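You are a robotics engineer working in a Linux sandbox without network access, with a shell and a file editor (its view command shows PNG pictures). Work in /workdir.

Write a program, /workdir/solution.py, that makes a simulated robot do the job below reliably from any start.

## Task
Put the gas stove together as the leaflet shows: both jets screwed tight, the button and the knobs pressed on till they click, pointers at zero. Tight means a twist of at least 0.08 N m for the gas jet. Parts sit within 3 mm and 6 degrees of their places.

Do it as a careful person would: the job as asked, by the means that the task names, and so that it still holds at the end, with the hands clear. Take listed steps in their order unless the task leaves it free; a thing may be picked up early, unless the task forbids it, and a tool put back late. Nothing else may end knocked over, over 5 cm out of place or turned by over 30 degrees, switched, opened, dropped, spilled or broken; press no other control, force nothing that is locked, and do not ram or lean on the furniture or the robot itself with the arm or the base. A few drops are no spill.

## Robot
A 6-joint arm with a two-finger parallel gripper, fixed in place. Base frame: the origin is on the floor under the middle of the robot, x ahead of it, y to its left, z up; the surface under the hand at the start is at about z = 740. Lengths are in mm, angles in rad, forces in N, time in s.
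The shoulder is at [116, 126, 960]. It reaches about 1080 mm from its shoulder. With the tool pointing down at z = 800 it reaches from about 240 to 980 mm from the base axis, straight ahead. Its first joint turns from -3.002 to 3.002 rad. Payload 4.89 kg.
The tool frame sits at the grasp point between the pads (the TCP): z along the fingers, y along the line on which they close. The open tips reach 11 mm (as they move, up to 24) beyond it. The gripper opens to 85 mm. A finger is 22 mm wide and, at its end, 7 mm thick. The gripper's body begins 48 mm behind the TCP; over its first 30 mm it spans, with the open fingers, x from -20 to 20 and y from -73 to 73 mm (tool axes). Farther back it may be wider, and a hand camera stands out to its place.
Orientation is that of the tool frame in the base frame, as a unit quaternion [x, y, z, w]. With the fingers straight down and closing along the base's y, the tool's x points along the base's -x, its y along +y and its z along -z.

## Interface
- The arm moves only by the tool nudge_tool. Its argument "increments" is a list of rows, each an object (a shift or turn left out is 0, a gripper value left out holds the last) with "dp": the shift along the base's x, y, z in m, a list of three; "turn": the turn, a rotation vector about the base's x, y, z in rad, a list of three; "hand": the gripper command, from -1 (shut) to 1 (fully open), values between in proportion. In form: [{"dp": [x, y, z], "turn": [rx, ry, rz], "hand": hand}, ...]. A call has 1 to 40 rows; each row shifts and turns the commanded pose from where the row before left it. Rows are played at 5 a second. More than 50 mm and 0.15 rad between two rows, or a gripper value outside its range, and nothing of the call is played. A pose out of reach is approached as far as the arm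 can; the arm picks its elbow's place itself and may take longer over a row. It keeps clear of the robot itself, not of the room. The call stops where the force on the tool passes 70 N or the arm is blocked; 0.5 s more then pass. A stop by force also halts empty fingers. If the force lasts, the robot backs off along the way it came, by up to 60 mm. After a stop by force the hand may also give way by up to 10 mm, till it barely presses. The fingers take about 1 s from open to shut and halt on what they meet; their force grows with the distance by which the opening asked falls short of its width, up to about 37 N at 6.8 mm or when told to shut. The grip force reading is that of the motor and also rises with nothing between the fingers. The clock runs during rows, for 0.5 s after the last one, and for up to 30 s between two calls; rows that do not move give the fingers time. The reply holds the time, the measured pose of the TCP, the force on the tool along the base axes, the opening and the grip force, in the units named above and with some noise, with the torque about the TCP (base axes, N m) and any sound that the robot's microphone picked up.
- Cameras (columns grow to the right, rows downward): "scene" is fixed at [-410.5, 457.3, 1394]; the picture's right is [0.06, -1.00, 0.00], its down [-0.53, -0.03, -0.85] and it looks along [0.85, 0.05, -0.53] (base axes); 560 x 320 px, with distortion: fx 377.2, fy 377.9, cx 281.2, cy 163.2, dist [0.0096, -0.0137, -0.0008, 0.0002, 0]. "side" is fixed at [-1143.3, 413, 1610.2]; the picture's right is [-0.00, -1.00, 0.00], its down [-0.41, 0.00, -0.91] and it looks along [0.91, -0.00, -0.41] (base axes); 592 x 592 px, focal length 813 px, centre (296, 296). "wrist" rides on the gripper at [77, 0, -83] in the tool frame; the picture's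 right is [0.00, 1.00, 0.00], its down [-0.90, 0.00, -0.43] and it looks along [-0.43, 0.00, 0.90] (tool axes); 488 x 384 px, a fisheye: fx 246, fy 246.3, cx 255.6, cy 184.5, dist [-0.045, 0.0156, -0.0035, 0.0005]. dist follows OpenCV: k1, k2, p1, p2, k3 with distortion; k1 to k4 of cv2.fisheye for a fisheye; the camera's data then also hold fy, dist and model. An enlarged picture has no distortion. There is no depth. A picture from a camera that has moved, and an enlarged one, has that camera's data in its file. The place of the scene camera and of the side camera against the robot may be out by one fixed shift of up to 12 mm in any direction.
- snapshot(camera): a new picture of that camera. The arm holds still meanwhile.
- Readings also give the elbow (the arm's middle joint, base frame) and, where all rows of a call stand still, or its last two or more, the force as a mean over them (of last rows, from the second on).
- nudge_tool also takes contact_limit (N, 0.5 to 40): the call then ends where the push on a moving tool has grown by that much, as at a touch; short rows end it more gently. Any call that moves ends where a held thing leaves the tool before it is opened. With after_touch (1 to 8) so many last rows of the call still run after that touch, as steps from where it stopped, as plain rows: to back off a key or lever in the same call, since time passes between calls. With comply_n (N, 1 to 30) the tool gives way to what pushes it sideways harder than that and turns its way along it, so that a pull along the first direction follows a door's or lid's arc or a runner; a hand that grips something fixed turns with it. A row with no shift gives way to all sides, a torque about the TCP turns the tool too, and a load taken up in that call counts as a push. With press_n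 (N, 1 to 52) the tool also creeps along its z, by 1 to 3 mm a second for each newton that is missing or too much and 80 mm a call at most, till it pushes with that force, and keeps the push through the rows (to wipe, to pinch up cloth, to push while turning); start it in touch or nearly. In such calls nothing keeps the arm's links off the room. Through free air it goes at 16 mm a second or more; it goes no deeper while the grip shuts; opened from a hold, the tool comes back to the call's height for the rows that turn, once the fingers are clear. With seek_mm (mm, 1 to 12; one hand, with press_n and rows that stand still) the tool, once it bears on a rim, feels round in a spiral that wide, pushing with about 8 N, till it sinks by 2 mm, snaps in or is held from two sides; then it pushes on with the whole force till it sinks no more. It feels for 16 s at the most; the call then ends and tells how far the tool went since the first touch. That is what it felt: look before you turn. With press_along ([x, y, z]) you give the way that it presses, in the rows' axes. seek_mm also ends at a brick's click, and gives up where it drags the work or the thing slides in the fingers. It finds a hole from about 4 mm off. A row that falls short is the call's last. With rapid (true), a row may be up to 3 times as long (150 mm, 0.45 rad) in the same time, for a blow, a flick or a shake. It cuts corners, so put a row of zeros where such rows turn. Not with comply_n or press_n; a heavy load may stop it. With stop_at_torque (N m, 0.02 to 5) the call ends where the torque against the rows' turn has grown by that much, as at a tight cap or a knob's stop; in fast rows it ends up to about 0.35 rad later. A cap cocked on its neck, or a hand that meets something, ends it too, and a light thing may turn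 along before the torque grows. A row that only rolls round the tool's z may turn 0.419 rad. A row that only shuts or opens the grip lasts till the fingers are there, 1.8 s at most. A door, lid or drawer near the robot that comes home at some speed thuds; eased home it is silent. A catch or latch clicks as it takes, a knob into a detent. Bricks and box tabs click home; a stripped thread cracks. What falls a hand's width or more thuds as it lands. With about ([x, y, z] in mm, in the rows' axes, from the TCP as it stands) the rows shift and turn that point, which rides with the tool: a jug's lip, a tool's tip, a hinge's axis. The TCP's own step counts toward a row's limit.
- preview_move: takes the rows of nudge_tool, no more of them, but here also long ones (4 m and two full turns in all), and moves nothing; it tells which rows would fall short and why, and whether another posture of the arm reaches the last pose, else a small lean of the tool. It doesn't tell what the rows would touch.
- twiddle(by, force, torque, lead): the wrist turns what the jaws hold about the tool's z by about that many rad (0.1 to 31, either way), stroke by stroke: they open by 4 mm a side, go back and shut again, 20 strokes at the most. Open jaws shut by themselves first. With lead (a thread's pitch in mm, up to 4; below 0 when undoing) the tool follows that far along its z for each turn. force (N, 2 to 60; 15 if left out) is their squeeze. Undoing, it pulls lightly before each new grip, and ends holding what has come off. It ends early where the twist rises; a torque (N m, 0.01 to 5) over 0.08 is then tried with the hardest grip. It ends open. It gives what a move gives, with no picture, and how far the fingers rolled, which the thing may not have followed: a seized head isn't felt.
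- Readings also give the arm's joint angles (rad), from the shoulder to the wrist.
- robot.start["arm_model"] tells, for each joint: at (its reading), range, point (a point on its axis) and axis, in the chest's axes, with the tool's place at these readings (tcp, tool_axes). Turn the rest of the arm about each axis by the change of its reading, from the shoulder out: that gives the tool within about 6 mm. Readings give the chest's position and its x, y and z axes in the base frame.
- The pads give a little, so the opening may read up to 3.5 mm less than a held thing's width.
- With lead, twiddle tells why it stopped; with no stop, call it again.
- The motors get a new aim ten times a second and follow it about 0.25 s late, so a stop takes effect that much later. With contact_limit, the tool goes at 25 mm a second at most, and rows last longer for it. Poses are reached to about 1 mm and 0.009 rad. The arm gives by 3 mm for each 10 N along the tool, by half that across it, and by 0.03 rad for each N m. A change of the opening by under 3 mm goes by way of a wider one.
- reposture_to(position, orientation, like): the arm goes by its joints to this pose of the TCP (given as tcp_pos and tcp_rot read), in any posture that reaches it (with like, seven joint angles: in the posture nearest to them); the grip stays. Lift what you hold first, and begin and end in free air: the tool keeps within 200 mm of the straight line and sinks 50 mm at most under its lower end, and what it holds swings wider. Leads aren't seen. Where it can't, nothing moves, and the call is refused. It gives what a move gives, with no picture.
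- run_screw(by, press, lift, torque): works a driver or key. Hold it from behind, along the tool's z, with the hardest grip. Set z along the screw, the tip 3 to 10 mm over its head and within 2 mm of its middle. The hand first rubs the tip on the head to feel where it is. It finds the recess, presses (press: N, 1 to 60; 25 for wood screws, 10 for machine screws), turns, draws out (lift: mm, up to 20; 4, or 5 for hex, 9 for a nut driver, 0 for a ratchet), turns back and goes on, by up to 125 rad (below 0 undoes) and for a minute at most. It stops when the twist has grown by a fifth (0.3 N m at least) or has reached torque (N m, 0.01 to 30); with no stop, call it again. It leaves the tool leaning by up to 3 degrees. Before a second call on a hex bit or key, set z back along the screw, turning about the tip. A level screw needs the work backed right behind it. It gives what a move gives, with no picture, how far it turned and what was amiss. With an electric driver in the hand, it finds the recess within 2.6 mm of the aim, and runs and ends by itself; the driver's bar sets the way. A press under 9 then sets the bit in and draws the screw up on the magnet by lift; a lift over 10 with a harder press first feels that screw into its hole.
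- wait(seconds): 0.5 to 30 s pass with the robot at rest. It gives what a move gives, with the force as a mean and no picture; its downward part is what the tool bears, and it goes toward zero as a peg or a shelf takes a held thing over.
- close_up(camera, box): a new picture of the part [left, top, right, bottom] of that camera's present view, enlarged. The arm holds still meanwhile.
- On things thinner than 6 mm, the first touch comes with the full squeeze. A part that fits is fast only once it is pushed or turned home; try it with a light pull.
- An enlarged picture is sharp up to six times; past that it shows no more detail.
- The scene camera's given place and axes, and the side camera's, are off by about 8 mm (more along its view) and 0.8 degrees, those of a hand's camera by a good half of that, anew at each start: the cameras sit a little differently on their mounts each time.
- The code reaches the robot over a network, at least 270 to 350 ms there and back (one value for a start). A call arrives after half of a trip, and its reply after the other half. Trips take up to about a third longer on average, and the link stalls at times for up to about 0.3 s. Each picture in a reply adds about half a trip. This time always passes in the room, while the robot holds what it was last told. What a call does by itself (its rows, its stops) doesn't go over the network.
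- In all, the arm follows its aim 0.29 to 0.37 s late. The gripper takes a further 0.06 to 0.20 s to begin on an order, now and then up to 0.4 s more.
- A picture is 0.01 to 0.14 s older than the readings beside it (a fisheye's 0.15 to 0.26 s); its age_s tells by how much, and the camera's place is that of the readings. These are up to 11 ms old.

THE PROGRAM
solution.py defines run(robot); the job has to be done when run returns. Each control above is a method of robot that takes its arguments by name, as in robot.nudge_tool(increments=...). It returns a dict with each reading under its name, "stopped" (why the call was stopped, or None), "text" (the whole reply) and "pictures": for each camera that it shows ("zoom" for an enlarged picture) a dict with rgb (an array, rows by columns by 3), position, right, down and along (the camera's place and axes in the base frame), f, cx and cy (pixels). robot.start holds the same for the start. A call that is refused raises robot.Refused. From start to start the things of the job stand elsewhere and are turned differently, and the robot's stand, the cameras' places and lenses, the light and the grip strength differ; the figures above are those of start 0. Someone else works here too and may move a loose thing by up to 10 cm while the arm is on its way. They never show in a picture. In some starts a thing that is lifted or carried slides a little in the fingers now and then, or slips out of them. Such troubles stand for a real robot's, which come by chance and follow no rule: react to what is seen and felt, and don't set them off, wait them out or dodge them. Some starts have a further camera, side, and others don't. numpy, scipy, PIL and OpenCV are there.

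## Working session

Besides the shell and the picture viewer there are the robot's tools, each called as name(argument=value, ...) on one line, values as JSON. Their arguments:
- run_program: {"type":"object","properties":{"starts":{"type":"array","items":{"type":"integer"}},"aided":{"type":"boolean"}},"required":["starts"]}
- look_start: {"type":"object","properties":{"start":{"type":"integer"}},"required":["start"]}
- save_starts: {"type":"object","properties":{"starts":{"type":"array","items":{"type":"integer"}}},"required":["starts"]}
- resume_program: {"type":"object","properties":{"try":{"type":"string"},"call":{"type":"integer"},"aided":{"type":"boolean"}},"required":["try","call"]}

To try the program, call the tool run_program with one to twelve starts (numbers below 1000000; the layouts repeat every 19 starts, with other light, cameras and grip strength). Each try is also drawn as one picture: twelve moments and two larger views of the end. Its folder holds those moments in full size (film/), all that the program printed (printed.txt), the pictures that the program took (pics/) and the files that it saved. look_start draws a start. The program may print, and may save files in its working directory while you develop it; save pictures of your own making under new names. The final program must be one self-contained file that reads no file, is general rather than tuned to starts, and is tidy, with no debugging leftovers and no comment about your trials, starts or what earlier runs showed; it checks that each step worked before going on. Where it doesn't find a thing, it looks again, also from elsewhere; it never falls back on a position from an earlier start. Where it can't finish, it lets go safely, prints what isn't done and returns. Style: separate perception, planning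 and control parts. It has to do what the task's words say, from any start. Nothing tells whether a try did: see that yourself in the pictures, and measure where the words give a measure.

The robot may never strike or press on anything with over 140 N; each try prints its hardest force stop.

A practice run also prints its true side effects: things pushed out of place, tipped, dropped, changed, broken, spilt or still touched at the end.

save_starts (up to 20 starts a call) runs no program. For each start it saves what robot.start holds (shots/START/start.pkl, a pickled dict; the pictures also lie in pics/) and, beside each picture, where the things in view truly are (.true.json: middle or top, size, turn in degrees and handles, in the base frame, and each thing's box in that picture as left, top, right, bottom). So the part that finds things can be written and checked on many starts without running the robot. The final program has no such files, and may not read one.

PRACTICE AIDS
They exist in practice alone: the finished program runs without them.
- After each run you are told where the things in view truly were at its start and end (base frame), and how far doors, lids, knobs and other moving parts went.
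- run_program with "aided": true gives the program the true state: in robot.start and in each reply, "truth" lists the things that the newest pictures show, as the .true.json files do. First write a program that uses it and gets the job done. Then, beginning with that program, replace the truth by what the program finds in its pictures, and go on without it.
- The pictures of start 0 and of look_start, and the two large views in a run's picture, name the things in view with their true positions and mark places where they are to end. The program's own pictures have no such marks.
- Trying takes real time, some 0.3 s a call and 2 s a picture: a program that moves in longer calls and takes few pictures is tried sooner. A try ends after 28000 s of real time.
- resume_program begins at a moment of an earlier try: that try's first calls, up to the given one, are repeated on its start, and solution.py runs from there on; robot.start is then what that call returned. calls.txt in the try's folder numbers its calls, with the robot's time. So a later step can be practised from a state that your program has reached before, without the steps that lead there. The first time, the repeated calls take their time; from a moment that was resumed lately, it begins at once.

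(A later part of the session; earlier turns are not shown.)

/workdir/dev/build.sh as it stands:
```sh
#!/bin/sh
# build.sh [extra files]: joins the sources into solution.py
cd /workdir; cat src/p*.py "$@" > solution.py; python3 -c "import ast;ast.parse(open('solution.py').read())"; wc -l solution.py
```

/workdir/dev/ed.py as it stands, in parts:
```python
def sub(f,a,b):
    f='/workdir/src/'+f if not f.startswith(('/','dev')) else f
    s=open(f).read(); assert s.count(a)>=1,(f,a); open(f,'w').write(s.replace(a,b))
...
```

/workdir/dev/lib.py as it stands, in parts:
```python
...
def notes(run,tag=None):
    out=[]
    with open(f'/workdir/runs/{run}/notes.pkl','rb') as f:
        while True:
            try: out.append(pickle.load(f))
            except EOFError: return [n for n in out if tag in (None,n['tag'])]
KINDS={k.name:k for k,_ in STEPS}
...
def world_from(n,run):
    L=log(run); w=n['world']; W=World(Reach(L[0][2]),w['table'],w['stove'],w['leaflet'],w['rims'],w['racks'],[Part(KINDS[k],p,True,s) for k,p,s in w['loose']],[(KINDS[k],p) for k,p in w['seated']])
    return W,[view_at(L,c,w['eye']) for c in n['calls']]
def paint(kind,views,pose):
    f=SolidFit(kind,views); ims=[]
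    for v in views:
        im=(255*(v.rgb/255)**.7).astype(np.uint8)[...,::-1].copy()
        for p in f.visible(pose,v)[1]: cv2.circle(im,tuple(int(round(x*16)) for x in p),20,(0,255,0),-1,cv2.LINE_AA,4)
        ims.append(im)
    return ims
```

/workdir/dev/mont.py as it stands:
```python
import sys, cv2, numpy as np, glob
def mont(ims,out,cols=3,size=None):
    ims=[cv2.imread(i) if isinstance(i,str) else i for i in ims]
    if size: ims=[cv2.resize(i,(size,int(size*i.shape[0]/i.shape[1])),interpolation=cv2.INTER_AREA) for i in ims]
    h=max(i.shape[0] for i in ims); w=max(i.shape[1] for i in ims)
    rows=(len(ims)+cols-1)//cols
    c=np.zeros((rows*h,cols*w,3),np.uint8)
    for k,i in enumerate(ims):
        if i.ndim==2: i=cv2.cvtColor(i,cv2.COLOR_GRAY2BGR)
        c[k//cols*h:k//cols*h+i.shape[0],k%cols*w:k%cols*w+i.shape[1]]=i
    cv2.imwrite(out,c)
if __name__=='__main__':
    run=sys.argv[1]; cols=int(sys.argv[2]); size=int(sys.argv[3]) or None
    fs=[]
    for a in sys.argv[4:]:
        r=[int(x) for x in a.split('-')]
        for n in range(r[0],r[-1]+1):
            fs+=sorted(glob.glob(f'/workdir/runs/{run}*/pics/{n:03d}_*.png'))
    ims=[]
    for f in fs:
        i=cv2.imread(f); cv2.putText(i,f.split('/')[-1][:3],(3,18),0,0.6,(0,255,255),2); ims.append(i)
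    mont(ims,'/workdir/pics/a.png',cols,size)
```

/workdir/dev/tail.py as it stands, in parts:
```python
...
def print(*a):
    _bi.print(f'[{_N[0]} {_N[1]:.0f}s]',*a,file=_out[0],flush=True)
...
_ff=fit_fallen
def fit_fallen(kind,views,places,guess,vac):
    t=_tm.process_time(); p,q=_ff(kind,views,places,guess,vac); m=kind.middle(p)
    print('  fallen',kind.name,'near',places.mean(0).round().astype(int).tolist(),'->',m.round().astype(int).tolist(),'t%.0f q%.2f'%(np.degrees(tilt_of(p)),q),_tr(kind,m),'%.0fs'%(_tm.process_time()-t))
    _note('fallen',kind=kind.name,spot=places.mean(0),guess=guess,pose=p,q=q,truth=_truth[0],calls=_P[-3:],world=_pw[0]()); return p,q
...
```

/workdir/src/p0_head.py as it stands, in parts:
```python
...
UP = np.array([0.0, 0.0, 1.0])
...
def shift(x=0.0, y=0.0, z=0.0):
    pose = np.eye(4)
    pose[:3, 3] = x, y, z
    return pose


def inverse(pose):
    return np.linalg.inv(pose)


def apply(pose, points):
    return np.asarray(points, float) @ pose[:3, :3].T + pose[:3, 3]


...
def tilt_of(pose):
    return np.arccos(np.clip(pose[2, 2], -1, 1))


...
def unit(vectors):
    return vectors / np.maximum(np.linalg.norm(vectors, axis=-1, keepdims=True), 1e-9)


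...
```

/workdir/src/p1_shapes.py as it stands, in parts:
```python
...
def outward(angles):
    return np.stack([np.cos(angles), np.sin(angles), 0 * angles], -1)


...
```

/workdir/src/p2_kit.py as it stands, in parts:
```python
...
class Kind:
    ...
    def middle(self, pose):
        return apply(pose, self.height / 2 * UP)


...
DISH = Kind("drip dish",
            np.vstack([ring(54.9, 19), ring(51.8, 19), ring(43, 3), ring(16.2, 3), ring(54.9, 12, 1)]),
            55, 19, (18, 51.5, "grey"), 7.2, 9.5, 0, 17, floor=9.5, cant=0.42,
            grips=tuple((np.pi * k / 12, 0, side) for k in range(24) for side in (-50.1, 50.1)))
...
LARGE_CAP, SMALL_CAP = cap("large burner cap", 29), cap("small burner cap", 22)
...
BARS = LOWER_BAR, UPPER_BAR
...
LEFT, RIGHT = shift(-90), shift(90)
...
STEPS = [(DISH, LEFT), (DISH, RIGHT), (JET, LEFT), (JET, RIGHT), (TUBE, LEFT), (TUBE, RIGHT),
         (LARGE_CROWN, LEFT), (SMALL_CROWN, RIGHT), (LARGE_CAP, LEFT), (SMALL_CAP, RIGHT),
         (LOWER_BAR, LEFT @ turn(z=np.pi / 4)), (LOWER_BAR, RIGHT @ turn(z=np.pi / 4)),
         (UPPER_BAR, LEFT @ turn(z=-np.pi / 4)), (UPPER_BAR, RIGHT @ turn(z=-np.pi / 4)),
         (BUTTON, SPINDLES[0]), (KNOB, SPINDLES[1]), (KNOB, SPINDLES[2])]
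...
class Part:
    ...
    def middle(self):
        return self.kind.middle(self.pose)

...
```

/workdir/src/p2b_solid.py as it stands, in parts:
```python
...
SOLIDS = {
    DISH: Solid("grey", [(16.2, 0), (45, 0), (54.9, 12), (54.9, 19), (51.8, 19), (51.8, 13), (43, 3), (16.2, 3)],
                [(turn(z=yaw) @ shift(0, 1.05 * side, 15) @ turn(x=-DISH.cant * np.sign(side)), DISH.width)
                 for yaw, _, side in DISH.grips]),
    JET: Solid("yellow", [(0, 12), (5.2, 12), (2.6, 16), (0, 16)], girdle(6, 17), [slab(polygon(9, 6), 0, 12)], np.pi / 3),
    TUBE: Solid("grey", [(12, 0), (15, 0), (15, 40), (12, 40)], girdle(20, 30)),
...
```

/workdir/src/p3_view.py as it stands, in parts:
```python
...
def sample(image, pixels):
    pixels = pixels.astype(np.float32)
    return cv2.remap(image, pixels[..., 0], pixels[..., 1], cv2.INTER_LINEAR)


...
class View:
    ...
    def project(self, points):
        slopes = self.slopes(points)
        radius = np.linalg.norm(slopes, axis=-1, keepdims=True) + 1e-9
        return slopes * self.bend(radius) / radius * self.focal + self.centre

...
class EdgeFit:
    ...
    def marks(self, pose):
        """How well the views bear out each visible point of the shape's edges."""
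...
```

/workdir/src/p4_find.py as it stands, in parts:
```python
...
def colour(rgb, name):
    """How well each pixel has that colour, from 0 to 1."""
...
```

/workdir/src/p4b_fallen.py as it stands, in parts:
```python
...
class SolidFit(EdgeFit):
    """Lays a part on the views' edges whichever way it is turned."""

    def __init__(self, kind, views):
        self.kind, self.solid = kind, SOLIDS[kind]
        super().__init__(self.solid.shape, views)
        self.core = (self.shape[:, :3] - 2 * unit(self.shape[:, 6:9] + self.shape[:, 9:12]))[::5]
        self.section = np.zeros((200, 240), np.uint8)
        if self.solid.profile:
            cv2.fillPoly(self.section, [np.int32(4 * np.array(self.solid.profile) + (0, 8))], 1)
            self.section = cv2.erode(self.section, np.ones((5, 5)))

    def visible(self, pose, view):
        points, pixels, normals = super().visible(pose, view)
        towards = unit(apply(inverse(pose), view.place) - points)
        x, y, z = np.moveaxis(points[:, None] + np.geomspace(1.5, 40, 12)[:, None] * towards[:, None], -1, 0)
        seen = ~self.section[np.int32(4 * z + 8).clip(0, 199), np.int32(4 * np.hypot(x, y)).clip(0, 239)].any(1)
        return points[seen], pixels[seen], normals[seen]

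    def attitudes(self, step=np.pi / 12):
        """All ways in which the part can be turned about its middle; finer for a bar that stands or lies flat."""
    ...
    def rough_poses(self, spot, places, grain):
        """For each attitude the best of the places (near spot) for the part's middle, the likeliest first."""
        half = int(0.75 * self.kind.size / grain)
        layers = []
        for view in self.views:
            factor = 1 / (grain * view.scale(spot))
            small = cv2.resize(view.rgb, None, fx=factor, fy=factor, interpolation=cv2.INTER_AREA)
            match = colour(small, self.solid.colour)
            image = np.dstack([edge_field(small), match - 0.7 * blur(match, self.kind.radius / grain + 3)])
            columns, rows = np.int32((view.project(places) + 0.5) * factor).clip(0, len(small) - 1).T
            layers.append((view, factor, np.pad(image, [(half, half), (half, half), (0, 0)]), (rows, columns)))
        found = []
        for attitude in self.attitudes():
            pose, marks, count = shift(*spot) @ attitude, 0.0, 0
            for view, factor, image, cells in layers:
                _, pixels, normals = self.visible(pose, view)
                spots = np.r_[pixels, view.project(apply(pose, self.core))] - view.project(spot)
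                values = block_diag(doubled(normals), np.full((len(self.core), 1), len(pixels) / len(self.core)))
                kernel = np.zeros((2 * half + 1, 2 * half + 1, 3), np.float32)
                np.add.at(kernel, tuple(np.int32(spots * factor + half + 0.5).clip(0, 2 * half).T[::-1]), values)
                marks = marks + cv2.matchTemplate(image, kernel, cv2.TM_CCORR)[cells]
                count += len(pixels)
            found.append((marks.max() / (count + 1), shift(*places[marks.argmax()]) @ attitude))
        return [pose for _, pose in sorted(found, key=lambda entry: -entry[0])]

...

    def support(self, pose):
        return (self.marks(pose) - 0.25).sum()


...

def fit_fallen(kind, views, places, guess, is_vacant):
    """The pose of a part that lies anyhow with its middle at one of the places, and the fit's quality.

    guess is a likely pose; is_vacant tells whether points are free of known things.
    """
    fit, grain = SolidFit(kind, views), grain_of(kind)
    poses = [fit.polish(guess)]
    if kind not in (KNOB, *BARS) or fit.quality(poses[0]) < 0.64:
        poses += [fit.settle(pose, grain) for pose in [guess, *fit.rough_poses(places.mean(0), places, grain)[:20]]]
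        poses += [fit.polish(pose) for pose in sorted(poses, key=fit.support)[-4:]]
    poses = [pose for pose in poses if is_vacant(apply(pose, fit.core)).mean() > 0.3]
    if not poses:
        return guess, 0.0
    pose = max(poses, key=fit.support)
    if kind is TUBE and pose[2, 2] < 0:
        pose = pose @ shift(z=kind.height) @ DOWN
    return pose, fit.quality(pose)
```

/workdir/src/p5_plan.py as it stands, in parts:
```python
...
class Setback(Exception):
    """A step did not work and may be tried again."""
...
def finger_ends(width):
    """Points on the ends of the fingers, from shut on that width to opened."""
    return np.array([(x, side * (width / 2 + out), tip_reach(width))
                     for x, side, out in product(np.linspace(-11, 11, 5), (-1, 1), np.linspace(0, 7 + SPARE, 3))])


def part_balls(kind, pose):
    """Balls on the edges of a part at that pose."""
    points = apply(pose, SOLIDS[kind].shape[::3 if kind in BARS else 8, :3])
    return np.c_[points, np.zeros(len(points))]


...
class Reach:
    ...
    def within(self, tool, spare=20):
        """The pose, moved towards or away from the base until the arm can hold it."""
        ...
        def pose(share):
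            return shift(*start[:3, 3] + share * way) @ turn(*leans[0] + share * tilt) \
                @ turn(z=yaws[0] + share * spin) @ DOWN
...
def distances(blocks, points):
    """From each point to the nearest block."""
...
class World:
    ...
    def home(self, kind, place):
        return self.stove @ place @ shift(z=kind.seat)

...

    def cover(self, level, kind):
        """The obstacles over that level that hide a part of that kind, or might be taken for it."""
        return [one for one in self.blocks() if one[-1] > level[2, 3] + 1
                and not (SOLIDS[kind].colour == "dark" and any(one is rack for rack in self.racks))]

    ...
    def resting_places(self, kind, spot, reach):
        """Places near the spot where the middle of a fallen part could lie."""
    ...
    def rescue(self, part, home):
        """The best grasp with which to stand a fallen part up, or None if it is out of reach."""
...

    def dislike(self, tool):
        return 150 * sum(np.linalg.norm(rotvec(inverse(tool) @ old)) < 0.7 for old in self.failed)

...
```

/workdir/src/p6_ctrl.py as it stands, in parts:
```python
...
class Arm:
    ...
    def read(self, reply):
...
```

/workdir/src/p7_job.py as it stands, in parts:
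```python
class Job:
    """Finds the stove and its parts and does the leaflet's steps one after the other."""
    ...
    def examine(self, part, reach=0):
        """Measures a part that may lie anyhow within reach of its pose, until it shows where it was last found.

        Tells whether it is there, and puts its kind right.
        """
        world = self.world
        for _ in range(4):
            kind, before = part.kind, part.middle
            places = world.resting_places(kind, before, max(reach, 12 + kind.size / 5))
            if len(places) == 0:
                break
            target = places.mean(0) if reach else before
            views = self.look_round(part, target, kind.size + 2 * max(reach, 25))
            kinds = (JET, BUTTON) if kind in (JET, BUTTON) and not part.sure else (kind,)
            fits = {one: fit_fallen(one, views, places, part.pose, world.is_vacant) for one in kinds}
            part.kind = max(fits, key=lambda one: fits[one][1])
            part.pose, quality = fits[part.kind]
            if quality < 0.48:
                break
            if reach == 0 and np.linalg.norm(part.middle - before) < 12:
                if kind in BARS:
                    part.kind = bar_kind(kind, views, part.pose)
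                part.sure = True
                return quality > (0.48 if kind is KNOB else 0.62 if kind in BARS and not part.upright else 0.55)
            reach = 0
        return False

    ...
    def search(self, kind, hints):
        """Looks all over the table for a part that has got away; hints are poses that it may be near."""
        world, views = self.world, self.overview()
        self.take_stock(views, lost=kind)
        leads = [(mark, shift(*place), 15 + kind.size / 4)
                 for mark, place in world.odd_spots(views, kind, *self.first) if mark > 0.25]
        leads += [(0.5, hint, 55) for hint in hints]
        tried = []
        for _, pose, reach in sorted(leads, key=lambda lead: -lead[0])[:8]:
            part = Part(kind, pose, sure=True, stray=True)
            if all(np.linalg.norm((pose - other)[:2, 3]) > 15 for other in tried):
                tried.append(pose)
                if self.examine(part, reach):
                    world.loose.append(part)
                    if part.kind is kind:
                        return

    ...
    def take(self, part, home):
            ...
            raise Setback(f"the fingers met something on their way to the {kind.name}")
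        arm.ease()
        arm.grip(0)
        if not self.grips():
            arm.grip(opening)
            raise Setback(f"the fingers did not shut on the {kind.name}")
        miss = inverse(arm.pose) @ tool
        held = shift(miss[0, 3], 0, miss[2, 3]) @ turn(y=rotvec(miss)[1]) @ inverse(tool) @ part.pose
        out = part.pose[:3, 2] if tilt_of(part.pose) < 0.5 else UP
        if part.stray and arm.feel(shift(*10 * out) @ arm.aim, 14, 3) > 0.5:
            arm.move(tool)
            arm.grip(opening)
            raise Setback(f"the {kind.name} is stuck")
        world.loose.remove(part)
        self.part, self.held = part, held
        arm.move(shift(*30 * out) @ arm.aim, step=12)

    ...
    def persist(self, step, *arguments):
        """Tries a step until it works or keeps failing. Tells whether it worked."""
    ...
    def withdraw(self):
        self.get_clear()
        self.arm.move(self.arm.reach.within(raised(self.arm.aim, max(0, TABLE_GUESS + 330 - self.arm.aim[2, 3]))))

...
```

```bash
cd /workdir; cat > /tmp/a.py <<'E'
exec(open('dev/lib.py').read())
run='034_start32'
ims=[]
for n in notes(run,'fallen'):
    print(n['call'],n['kind'],n['spot'].round(),n['q'])
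    if n['call'] in (408,414):
        W,views=world_from(n,run)
        ims+=paint(KINDS[n['kind']],views,n['pose'])
mont(ims,'pics/a.png',3,480)
for r in sorted(glob.glob('runs/028*')+glob.glob('runs/03[0-4]*')):
    try: ns=notes(r[5:],'fallen')
    except Exception as e: continue
    if ns: print(r,len(ns),Counter(n['kind'] for n in ns))
E
python /tmp/a.py
```

```text
72 drip dish [461. 679. 769.] 0.9155761332802552
79 drip dish [461. 677. 769.] 0.9047994310014363
87 drip dish [461. 678. 769.] 0.9030643765885
253 small flame crown [697. 284. 755.] 0.8484351255325071
262 small flame crown [694. 286. 755.] 0.8416863316392824
271 small flame crown [694. 286. 755.] 0.8432100130694354
350 small burner cap [758.  57. 754.] 0.8045632670537877
359 small burner cap [757.  56. 754.] 0.8381826566269335
368 small burner cap [757.  56. 754.] 0.823806576814162
408 small burner cap [576. 437. 826.] 0.4297133407015143
414 small burner cap [571. 447. 827.] 0.46641878952545057
runs/028_start19 3 Counter({'upper pan bar': 3})
runs/028_start20 3 Counter({'upper pan bar': 3})
runs/028_start23 3 Counter({'mixer tube': 3})
runs/031_start25 1 Counter({'upper pan bar': 1})
runs/031_start26 3 Counter({'upper pan bar': 3})
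runs/031_start29 4 Counter({'small burner cap': 3, 'upper pan bar': 1})
runs/031_start30 10 Counter({'lower pan bar': 7, 'large flame crown': 3})
runs/031_start54 5 Counter({'upper pan bar': 3, 'lower pan bar': 2})
runs/034_start30 3 Counter({'upper pan bar': 3})
runs/034_start32 11 Counter({'small burner cap': 5, 'drip dish': 3, 'small flame crown': 3})
runs/034_start34 3 Counter({'large burner cap': 3})
runs/034_start37 4 Counter({'lower pan bar': 3, 'upper pan bar': 1})
runs/034_start61 3 Counter({'lower pan bar': 3})
runs/034_start73 4 Counter({'drip dish': 4})
```

View /workdir/pics/a.png

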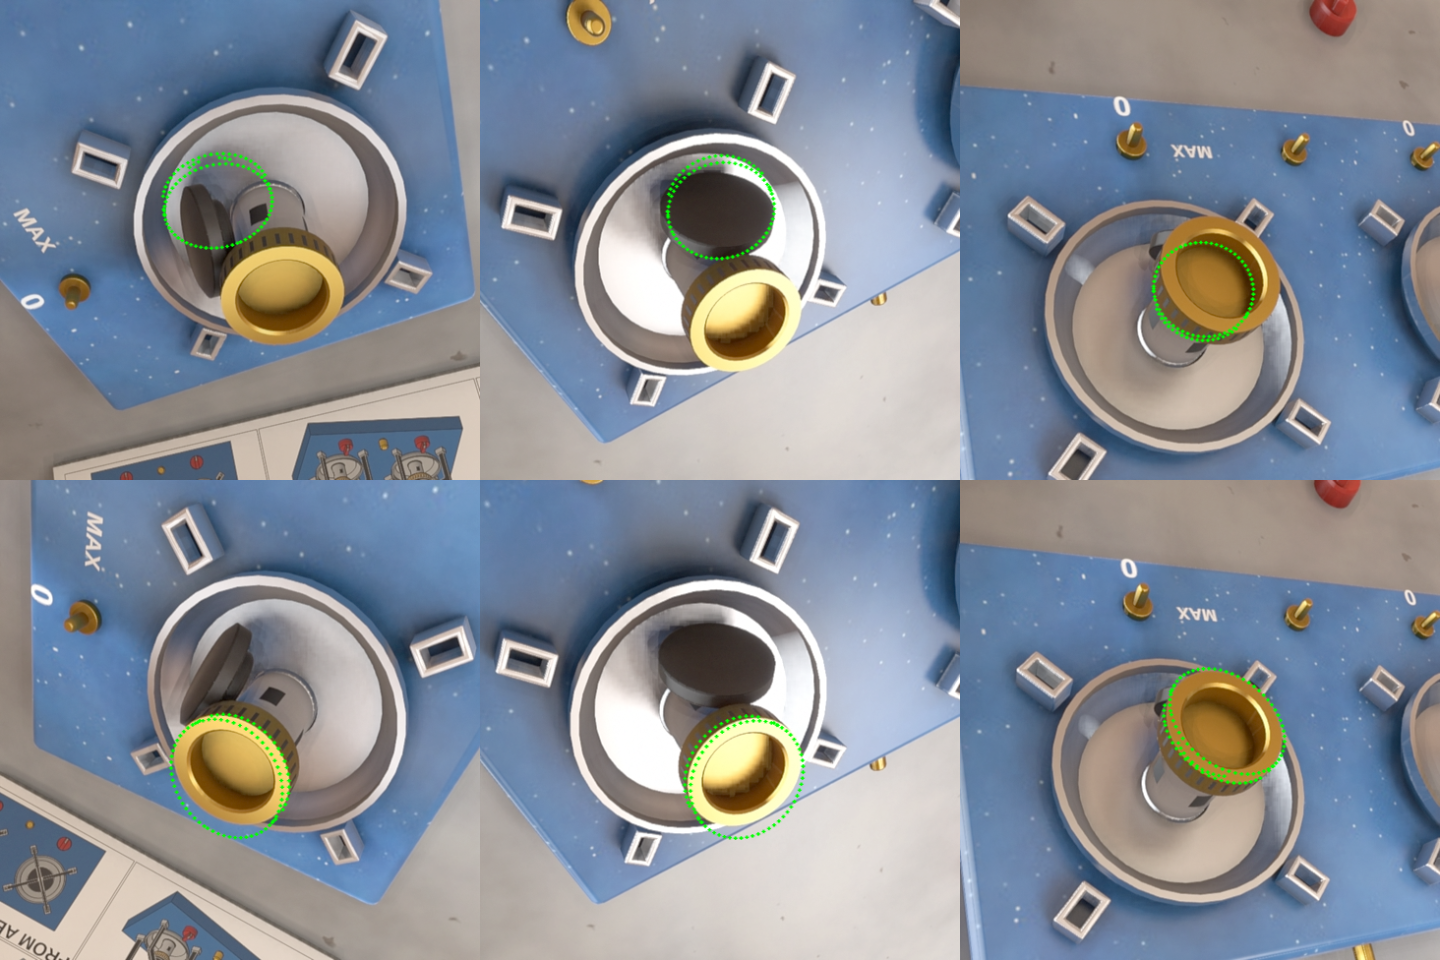

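```bash
cd /workdir; cp -r src src_bak5; cat dev/ed.py; cat dev/x_chaos.py; cat dev/w.py; cat src/p6_ctrl.py
```

```text
def sub(f,a,b):
    f='/workdir/src/'+f if not f.startswith(('/','dev')) else f
    s=open(f).read(); assert s.count(a)>=1,(f,a); open(f,'w').write(s.replace(a,b))
def between(f,a,b,new):
    f='/workdir/src/'+f
    s=open(f).read(); i=s.index(a); j=s.index(b,i) if b else len(s); open(f,'w').write(s[:i]+new+s[j:])

# ---- practice only: lets parts fall on purpose
_C=dict(step=None,done=set())
_travel=Job.travel; _mount=Job.mount
def _cm(j,step):
    _C['step']=step
    if _C['step']>=_LAST: raise KeyboardInterrupt
    _mount(j,step)
def _ct(j,goal):
    a=j.arm; n=_C['step']
    if j.part is None or n in _C['done'] or not _DROP(n,j.part.kind): return _travel(j,goal)
    _C['done'].add(n); rng=np.random.default_rng([_SEED,n,int(abs(j.robot.start['tcp_pos'][0]*10))])
    way=j.world.route(a.aim,goal,j.width,part_balls(j.part.kind,j.held))
    poses=[p for x,y in zip([a.aim,*way],way) for p in a.stretch(x,y,47)]+[way[-1]]*3
    k=int(rng.uniform(*globals().get('_WHEN',(0,1)))*(len(poses)-1)); seq=poses[:k+2]; print('DROP row',k,'of',len(poses))
    if k>30: a.play(seq[:k-30]); seq=seq[k-30:]; k=30
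    rows=[dict(dp=list((y-x)[:3,3]/1000),turn=list(rotvec(y@inverse(x)))) for x,y in zip([a.aim,*seq],seq)]
    rows[k]['hand']=min(1,(j.width+14)/42.5-1)
    a.read(j.robot.nudge_tool(increments=rows+[{}]*2)); a.aim=a.pose; a.opening=j.width+14
    raise Setback('the part has been dropped %d'%n)
Job.travel=_ct; Job.mount=_cm
_jr=Job.run
def _cr(j):
    try: _jr(j)
    except KeyboardInterrupt: j.withdraw()
Job.run=_cr
_WATCH=2400


# ======================================================================================
# Control
# ======================================================================================

TABLE_GUESS = 740
GIVE = 0.3          # mm that the arm gives along the tool for each N


class Arm:
    """Moves the arm. Rows build on the commanded pose, so that is kept as aim."""

    def __init__(self, robot, world):
        self.robot, self.world, self.reach = robot, world, world.reach
        self.ventured = np.full(3, -10.0)      # the greatest overhang so far
        self.sounds = []
        self.read(robot.start)
        self.aim, self.opening = self.pose, OPEN

    def read(self, reply):
        self.reply, self.width = reply, reply["width"]
        self.stop = reply.get("stopped") or ("out of reach" if "out of reach" in reply.get("text", "") else "")
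        self.force = np.array(reply["wrist_force"], float)
        self.pose = shift(*reply["tcp_pos"])
        self.pose[:3, :3] = Rotation.from_quat(reply["tcp_rot"]).as_matrix()
        if reply.get("heard"):
            self.sounds.append(str(reply["heard"]))

    def has_heard_click(self):
        return any("snap" in sound or "click" in sound for sound in self.sounds)

    def play(self, poses, opening=None, **options):
        """Goes through the poses, one for each row. Tells whether all were played."""
        for first in range(0, len(poses), 40):
            batch = poses[first:first + 40]
            rows = [dict(dp=list((after - before)[:3, 3] / 1000), turn=list(rotvec(after @ inverse(before))))
                    for before, after in zip([self.aim, *batch], batch)]
            if opening is not None:
                self.opening = min(opening, OPEN)
                rows[0]["hand"] = self.opening / (OPEN / 2) - 1
            self.read(self.robot.nudge_tool(increments=rows, **options))
            if not self.stop and "press_n" not in options and np.linalg.norm((self.pose - batch[-1])[:3, 3]) > 20:
                self.stop = "out of reach"
            self.aim = self.pose if self.stop else batch[-1]
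            if "left the tool" in self.stop:
                raise Setback("the part has slipped out of the fingers")
            if self.stop:
                return False
        return True

    def stretch(self, start, goal, step):
        """Poses from start to goal that set off and arrive gently."""
        pose, length, angle = self.reach.between(start, goal)
        count = int(np.ceil(max(length / step, angle / 0.14) - 1e-3))
        if count == 0:
            return []
        speeds = np.minimum(np.minimum(np.arange(count + 2), np.arange(count + 2)[::-1]) + 0.5, 2)
        return [pose(share) for share in np.cumsum(speeds) / speeds.sum()]

    def move(self, *goals, step=47, opening=None, settle=False):
        """Moves through free air, feeling its way where the hand goes farther out from the table than before.

        Where the arm cannot follow, it goes back the way it came.
        """
        start = self.aim
        poses = [pose for a, b in zip([start, *goals], goals) for pose in self.stretch(a, b, step)]
        poses += [goals[-1]] * (3 if settle else 1)
        outs = [self.world.overhang(self.world.balls(pose, opening or self.opening)) for pose in poses]
        outs = np.maximum.accumulate([self.ventured, *outs])
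        ventures = np.nonzero((np.diff(outs, axis=0) > 1).any(1))[0]
        first, last = (ventures[0], ventures[-1] + 1) if len(ventures) else (0, 0)
        if not (self.play(poses[:first], opening) and self.play(poses[first:last], opening, contact_limit=12)
                and self.play(poses[last:], opening)):
            reason = self.stop
            if "reach" in reason:
                reached = np.argmin([np.abs((pose - self.pose) * [300, 300, 300, 1]).sum() for pose in poses])
                back = [start, *poses][:max(1, reached)][::-1]
                self.play(self.stretch(self.aim, back[0], 20) + back)
            if "passed its limit" in reason:
                raise Mishap("the hand has met something on its way")
            raise Setback("a move ended early: " + reason)
        self.ventured = outs[-1]
        if settle and np.linalg.norm((self.pose - self.aim)[:3, 3]) > 2:
            self.play([self.aim] * 2)

    def align(self):
        """Makes up for what the arm has missed of its aim. A part of each miss is chance, and is left."""
        goal = self.aim
        for allowed in (0.7, 1.3, 1.3):
            miss = inverse(goal) @ self.pose
            if np.linalg.norm(np.r_[miss[:3, 3], 80 * rotvec(miss)]) < allowed:
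                return
            self.aim = self.reach.between(goal, self.pose)[0](0.7)
            self.play([goal] * 3)

    def feel(self, goal, limit, step):
        """Goes straight to the goal, or until something pushes back. Tells how much of the way is left."""
        pose, length, _ = self.reach.between(self.aim, goal)
        self.play([pose(share) for share in np.linspace(0, 1, 1 + int(np.ceil(length / step)))[1:]], contact_limit=limit)
        return np.linalg.norm((goal - self.aim)[:3, 3])

    def press(self, force, poses=None, **options):
        """Pushes straight down, standing still or while going through the poses."""
        self.play(poses or [self.aim] * 7, press_n=force, press_along=[0, 0, -1], **options)
        self.aim = raised(self.pose, -GIVE * max(0, self.force[2]))

    def ease(self):
        """Takes the push off what the tool rests on."""
        if self.force[2] > 2:
            self.play([raised(self.aim, GIVE * (self.force[2] - 1))])

    def grip(self, opening):
        self.play([self.aim], opening)

    def twiddle(self, **options):
        self.read(self.robot.twiddle(**options))
        self.aim = self.pose


class Eye:
    """The hand's camera."""

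    def __init__(self, robot, arm):
        self.robot, self.arm = robot, arm
        self.lens = robot.start["pictures"]["wrist"]
        self.mount = inverse(arm.pose) @ View(self.lens).pose
        self.error, self.bias, self.gains = np.eye(4), np.zeros(3), np.ones(3)

    def view(self, picture):
        return View(picture, self.error, self.bias, self.gains)

    def whole(self):
        return self.view(self.robot.snapshot(camera="wrist")["pictures"]["wrist"])

    def close(self, point, size):
        """An enlarged picture of about size mm round that point."""
        lens = View(self.lens, inverse(View(self.lens).pose) @ self.arm.pose @ self.mount @ self.error)
        side = np.clip(lens.focal[0] * size / np.linalg.norm(point - lens.place), 82, 260)
        corner = np.clip(lens.project(point) - side / 2, 0, lens.size - side)
        box = [int(value) for value in (*corner, *corner + side)]
        return self.view(self.robot.close_up(camera="wrist", box=box)["pictures"]["zoom"])
```

```bash
cd /workdir; cat > /tmp/e.py <<'E'
exec(open('dev/ed.py').read())
f='p4b_fallen.py'
sub(f,'''    """Lays a part on the views' edges whichever way it is turned."""

    def __init__(self, kind, views):
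        self.kind, self.solid = kind, SOLIDS[kind]
''','''    """Lays a part on the views' edges whichever way it is turned. Level discs (x, y, z, radius) may screen it."""

    def __init__(self, kind, views, screens):
        self.kind, self.solid, self.screens = kind, SOLIDS[kind], screens
''')
sub(f,'''    def visible(self, pose, view):
        points, pixels, normals = super()''','''    def in_sight(self, points, view):
        rays, rises = view.place - points, self.screens[:, 2] - points[:, 2:]
        crossings = points[:, None] + rays[:, None] * (rises / rays[:, 2:])[..., None]
        return ((rises < 2) | (np.linalg.norm(crossings - self.screens[:, :3], axis=-1) > self.screens[:, 3])).all(1)

    def visible(self, pose, view):
        points, pixels, normals = super()''')
sub(f,'''.clip(0, 239)].any(1)
''','''.clip(0, 239)].any(1)
        if screened:
            seen &= self.in_sight(apply(pose, points), view)
''')
sub(f,'''    def visible(self, pose, view):
        points, pixels, normals = super()''','''    def visible(self, pose, view, screened=True):
        points, pixels, normals = super()''')
sub(f,'''            layers.append((view, factor, np.pad(image, [(half, half), (half, half), (0, 0)]), (rows, columns)))
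''','''            layers.append((view, factor, np.pad(image, [(half, half), (half, half), (0, 0)]), (rows, columns),
                           np.where(self.in_sight(places, view), 1, 0.3)))
''')
sub(f,'''            for view, factor, image, cells in layers:
                _, pixels, normals = self.visible(pose, view)
''','''            for view, factor, image, cells, weights in layers:
                _, pixels, normals = self.visible(pose, view, screened=False)
''')
sub(f,'''                marks = marks + cv2.matchTemplate(image, kernel, cv2.TM_CCORR)[cells]
                count += len(pixels)
            found.append((marks.max() / (count + 1), shift(*places[marks.argmax()]) @ attitude))
''','''                marks = marks + weights * cv2.matchTemplate(image, kernel, cv2.TM_CCORR)[cells]
                count = count + np.sqrt(weights) * len(pixels)
            marks /= count + 1
            found.append((marks.max(), shift(*places[marks.argmax()]) @ attitude))
''')
sub(f,'''    def support(self, pose):
        return (self.marks(pose) - 0.25).sum()
''','''    def tint(self, pose):
        """How much of the part at that pose shows in its own colour."""
        points = apply(pose, self.core)
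        return np.hstack([0, *(sample(match, view.project(points)[None])[0][self.in_sight(points, view)]
                               for view, match in zip(self.views, self.matches))]).mean()

    def support(self, pose):
        return (self.marks(pose) * min(1, 0.6 + self.tint(pose)) - 0.25).sum()
''')
sub(f,'''        self.section = np.zeros''','''        self.matches = [colour(view.rgb, self.solid.colour) for view in views]
        self.section = np.zeros''')
sub(f,'guess, is_vacant):','guess, is_vacant, screens):')
sub(f,'SolidFit(kind, views), grain','SolidFit(kind, views, screens), grain')
sub('p5_plan.py','''    def cover(self''','''    def screens(self):
        """Level discs that stand for the round parts on the stove."""
        return np.reshape([(*apply(self.home(kind, place), share * kind.height * UP), kind.radius)
                           for kind, place in self.seated if kind not in (DISH, *BARS) for share in (0.4, 0.7, 1)], (-1, 4))

    def cover(self''')
sub('p7_job.py','part.pose, world.is_vacant)','part.pose, world.is_vacant, world.screens())')
sub('dev/tail.py','guess,vac)','guess,*vac)')
sub('dev/lib.py','def paint(kind,views,pose):\n    f=SolidFit(kind,views)','def paint(kind,views,pose,s=np.zeros((0,4))):\n    f=SolidFit(kind,views,s)')
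E
python /tmp/e.py; grep -n "SolidFit" src/*.py
cat > dev/t_fall.py <<'E'
exec(open('dev/lib.py').read())
ims=[]
for a in sys.argv[1:]:
  run,*cs=a.split(':')
  for n in notes(run,'fallen'):
    if cs and str(n['call']) not in cs: continue
    W,views=world_from(n,run); k=KINDS[n['kind']]
    first=np.linalg.norm(k.middle(n['guess'])-k.middle(n['pose']))>6 or n['q']<.5
    places=W.resting_places(k,k.middle(n['guess']),55 if first else 12+k.size/5)
    t=time.time(); p,q=fit_fallen(k,views,places,n['guess'],W.is_vacant,W.screens())
    f=SolidFit(k,views,W.screens())
    print(run,n['call'],k.name,'old',k.middle(n['pose']).round(),'t%.0f q%.2f'%(np.degrees(tilt_of(n['pose'])),n['q']),'new',k.middle(p).round(),'t%.0f q%.2f tint %.2f %.0fs'%(np.degrees(tilt_of(p)),q,f.tint(p),time.time()-t),flush=True)
    if cs: ims+=paint(k,views,p,W.screens()); pickle.dump(p,open(f'/tmp/pose_{run}_{n["call"]}.pkl','wb'))
if ims: mont(ims,'pics/a.png',3,400)
E
python dev/t_fall.py 034_start32:408:414
```

```text
src/p4b_fallen.py:5:class SolidFit(EdgeFit):
src/p4b_fallen.py:138:    fit, grain = SolidFit(kind, views, screens), grain_of(kind)
034_start32 408 small burner cap old [573. 424. 792.] t15 q0.43 new [581. 425. 809.] t74 q0.74 tint 0.85 10s
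034_start32 414 small burner cap old [571. 449. 846.] t9 q0.47 new [581. 425. 810.] t75 q0.70 tint 0.87 10s
```

```bash
cd /workdir; cat > /tmp/e.py <<'E'
exec(open('dev/ed.py').read())
sub('p5_plan.py','''    def dislike(self''','''    def way_out(self, part, tool, width):
        """The direction in which a gripped part is lifted: along its axis, or else as upright as its neighbours allow."""
        if tilt_of(part.pose) < 0.5:
            return part.pose[:3, 2]
        balls, blocks = self.balls(tool, width, part_balls(part.kind, inverse(tool) @ part.pose)), self.blocks(without=part)

        def cost(way):
            gaps = distances(blocks, balls[:, :3] + np.arange(6, 31, 6)[:, None, None] * way) - balls[:, 3]
            return np.maximum(0, -1 - gaps.min(1)).sum() - 10 * way[2]
        return min(unit(UP + np.vstack([slope * outward(np.arange(12) * np.pi / 6) for slope in (0, 0.5, 1, 1.5)])), key=cost)

    def dislike(self''')
sub('p7_job.py','''        out = part.pose[:3, 2] if tilt_of(part.pose) < 0.5 else UP
''','''        out = world.way_out(part, tool, self.width)
''')
sub('p7_job.py','''        leads += [(0.5, hint, 55) for hint in hints]
''','''        leads += [(0.5, hint, 55) for hint in hints] + [(0.3, world.home(kind, place), 55) for place in (LEFT, RIGHT)]
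''')
E
python /tmp/e.py
(python dev/t_fall.py 028_start19 028_start23 031_start29 031_start30 034_start73 > /tmp/o1.txt 2>&1 &) ; python dev/t_fall.py 034_start32 034_start34 034_start37 031_start54 > /tmp/o2.txt 2>&1
cat > /tmp/a.py <<'E'
exec(open('dev/lib.py').read())
run='034_start32'
n=[n for n in notes(run,'fallen') if n['call']==408][0]
W,views=world_from(n,run); p=pickle.load(open('/tmp/pose_034_start32_408.pkl','rb')); part=Part(SMALL_CAP,p,True,True); W.loose.append(part)
t=time.time(); g=W.rescue(part,W.home(SMALL_CAP,RIGHT)); print(time.time()-t)
B=inverse(W.stove@RIGHT); print((B@p).round(2)); print((B@g.tool).round(2),g.width)
print('out',(B[:3,:3]@W.way_out(part,*g)).round(2), W.cost(g.tool,g.width+12,W.blocks(without=part),60),distances(W.blocks(without=part),apply(g.tool,finger_ends(44))).min())
print((inverse(g.tool)@p).round(2))
E
python /tmp/a.py; sleep 5; cat /tmp/o1.txt /tmp/o2.txt | cut -c1-150
```

```text
4.867756128311157
[[ -0.05   0.94  -0.33  -8.56]
 [ -0.27  -0.34  -0.9  -15.73]
 [ -0.96   0.04   0.27  21.57]
 [  0.     0.     0.     1.  ]]
[[  0.25   0.94   0.22 -14.85]
 [  0.79  -0.34   0.52 -31.38]
 [  0.56   0.04  -0.82  38.12]
 [  0.     0.     0.     1.  ]] 44
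out [-0.55 -0.45  0.71] 171.66854964861233 1.0488642630189347
[[-0.77 -0.   -0.64  4.55]
 [ 0.    1.    0.    0.  ]
 [ 0.64 -0.   -0.77 23.19]
 [ 0.    0.    0.    1.  ]]
028_start19 417 upper pan bar old [866. 246. 794.] t6 q0.57 new [864. 249. 793.] t0 q0.64 tint 0.42 38s
028_start19 426 upper pan bar old [864. 249. 793.] t0 q0.63 new [864. 249. 793.] t0 q0.63 tint 0.50 28s
028_start19 435 upper pan bar old [864. 249. 793.] t0 q0.63 new [864. 249. 793.] t0 q0.63 tint 0.50 21s
028_start23 181 mixer tube old [726. 439. 760.] t0 q0.77 new [726. 439. 760.] t0 q0.76 tint 0.99 5s
028_start23 188 mixer tube old [726. 439. 760.] t0 q0.80 new [726. 439. 760.] t0 q0.80 tint 1.00 6s
028_start23 197 mixer tube old [726. 439. 761.] t0 q0.80 new [726. 439. 761.] t0 q0.80 tint 1.00 6s
031_start29 246 small burner cap old [ 407. -297.  747.] t1 q0.83 new [ 407. -297.  747.] t1 q0.83 tint 0.81 6s
031_start29 254 small burner cap old [ 407. -297.  746.] t1 q0.81 new [ 407. -297.  746.] t1 q0.80 tint 0.81 6s
031_start29 262 small burner cap old [ 407. -297.  746.] t1 q0.80 new [ 407. -297.  746.] t1 q0.80 tint 0.81 6s
031_start29 394 upper pan bar old [507. -52. 787.] t0 q0.65 new [507. -52. 787.] t0 q0.65 tint 0.76 1s
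031_start30 195 large flame crown old [304. 191. 752.] t0 q0.84 new [304. 190. 752.] t0 q0.84 tint 0.98 8s
031_start30 201 large flame crown old [304. 190. 752.] t0 q0.84 new [304. 190. 752.] t0 q0.84 tint 0.98 7s
031_start30 209 large flame crown old [304. 190. 752.] t0 q0.84 new [304. 190. 752.] t0 q0.84 tint 0.98 8s
031_start30 352 lower pan bar old [ 628. -267.  790.] t92 q0.32 new [ 628. -267.  790.] t92 q0.33 tint 0.21 30s
031_start30 361 lower pan bar old [ 650. -326.  809.] t25 q0.75 new [ 650. -326.  809.] t24 q0.75 tint 0.50 42s
031_start30 370 lower pan bar old [ 650. -326.  810.] t25 q0.74 new [ 650. -326.  810.] t25 q0.74 tint 0.52 1s
031_start30 379 lower pan bar old [ 650. -326.  810.] t25 q0.73 new [ 650. -326.  810.] t25 q0.73 tint 0.52 1s
031_start30 405 lower pan bar old [485. -28. 743.] t90 q0.75 new [485. -28. 743.] t90 q0.75 tint 0.79 40s
031_start30 412 lower pan bar old [485. -28. 743.] t90 q0.76 new [486. -28. 743.] t90 q0.76 tint 0.84 1s
031_start30 434 lower pan bar old [ 620. -150.  817.] t90 q0.28 new [ 620. -150.  818.] t92 q0.28 tint 0.39 26s
034_start73 100 drip dish old [405. 227. 830.] t122 q0.15 new [414. 252. 836.] t126 q0.14 tint 0.53 9s
034_start73 107 drip dish old [456. 100. 750.] t0 q0.92 new [456. 100. 750.] t0 q0.92 tint 0.76 9s
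034_start32 72 drip dish old [460. 677. 750.] t0 q0.92 new [460. 677. 750.] t0 q0.92 tint 0.95 12s
034_start32 79 drip dish old [460. 677. 749.] t0 q0.90 new [460. 677. 749.] t0 q0.91 tint 0.92 10s
034_start32 87 drip dish old [460. 677. 749.] t0 q0.90 new [460. 677. 749.] t0 q0.90 tint 0.92 11s
034_start32 253 small flame crown old [694. 286. 752.] t0 q0.85 new [694. 286. 752.] t0 q0.85 tint 0.92 9s
034_start32 262 small flame crown old [694. 286. 752.] t0 q0.84 new [694. 286. 752.] t0 q0.84 tint 0.90 6s
034_start32 271 small flame crown old [694. 286. 752.] t0 q0.84 new [694. 286. 752.] t0 q0.84 tint 0.93 8s
034_start32 350 small burner cap old [757.  56. 747.] t1 q0.80 new [757.  56. 747.] t1 q0.80 tint 0.75 7s
034_start32 359 small burner cap old [757.  56. 746.] t1 q0.84 new [757.  56. 746.] t1 q0.84 tint 0.76 5s
034_start32 368 small burner cap old [757.  56. 746.] t1 q0.82 new [757.  56. 746.] t1 q0.83 tint 0.75 4s
034_start32 408 small burner cap old [573. 424. 792.] t15 q0.43 new [581. 425. 809.] t74 q0.74 tint 0.85 5s
034_start32 414 small burner cap old [571. 449. 846.] t9 q0.47 new [581. 425. 810.] t75 q0.70 tint 0.87 6s
034_start34 229 large burner cap old [686. -27. 747.] t0 q0.88 new [686. -27. 747.] t0 q0.87 tint 0.98 5s
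034_start34 238 large burner cap old [686. -27. 747.] t0 q0.87 new [686. -27. 747.] t0 q0.87 tint 0.99 5s
034_start34 247 large burner cap old [686. -27. 747.] t0 q0.87 new [686. -27. 747.] t0 q0.87 tint 0.98 6s
034_start37 304 lower pan bar old [650. 451. 793.] t2 q0.67 new [650. 451. 793.] t2 q0.67 tint 0.57 0s
034_start37 310 lower pan bar old [650. 451. 794.] t2 q0.66 new [650. 451. 794.] t2 q0.66 tint 0.62 1s
034_start37 319 lower pan bar old [650. 451. 794.] t2 q0.66 new [650. 451. 794.] t2 q0.66 tint 0.62 0s
034_start37 413 upper pan bar old [656. 488. 794.] t0 q0.59 new [656. 488. 794.] t0 q0.59 tint 0.64 29s
031_start54 302 lower pan bar old [863. 299. 802.] t164 q0.40 new [863. 300. 803.] t164 q0.40 tint 0.39 31s
031_start54 308 lower pan bar old [861. 296. 806.] t164 q0.33 new [861. 296. 806.] t164 q0.33 tint 0.38 36s
031_start54 409 upper pan bar old [172. 814. 793.] t0 q0.54 new [172. 814. 793.] t0 q0.54 tint 0.57 53s
031_start54 418 upper pan bar old [172. 814. 793.] t0 q0.61 new [172. 814. 793.] t0 q0.60 tint 0.64 26s
031_start54 427 upper pan bar old [172. 814. 793.] t0 q0.60 new [172. 814. 793.] t0 q0.60 tint 0.64 28s
```

```bash
cd /workdir; cat > dev/x_dish.py <<'E'

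# ---- practice only: lets parts fall beside the burners
_C=dict(step=None,done=set()); _travel=Job.travel
def _ct(j,goal):
    a=j.arm; n=_C['step']
    if j.part is None or n in _C['done'] or n<2: return _travel(j,goal)
    _C['done'].add(n); rng=np.random.default_rng([globals().get('_SEED',1),n,int(abs(j.robot.start['tcp_pos'][0]*10))])
    if rng.uniform()>(0.35 if n<6 else 0.6): return _travel(j,goal)
    off=rng.uniform(14,36)*outward(np.array(rng.uniform(0,6.28)))
    _travel(j,a.reach.within(shift(*off)@goal,3)); print('DROP',j.part.kind.name,off.round())
    a.read(j.robot.nudge_tool(increments=[dict(hand=min(1,(j.width+14)/42.5-1))]+[{}]*2)); a.aim=a.pose; a.opening=j.width+14
    raise Setback('the part has been dropped %d'%n)
Job.travel=_ct
def _cr(j):
    j.persist(j.prepare); dead=set()
    for n in range(10):
        _C['step']=n
        if n%2 in dead or not j.persist(j.mount,n):
            print('FAILED STEP',n); dead.add(n%2); j.persist(j.get_clear); j.world.seated[n:]=[STEPS[n]]
    j.withdraw()
Job.run=_cr
_WATCH=1500
E
dev/build.sh dev/tail.py dev/x_dish.py
```

```text
2392 solution.py
```

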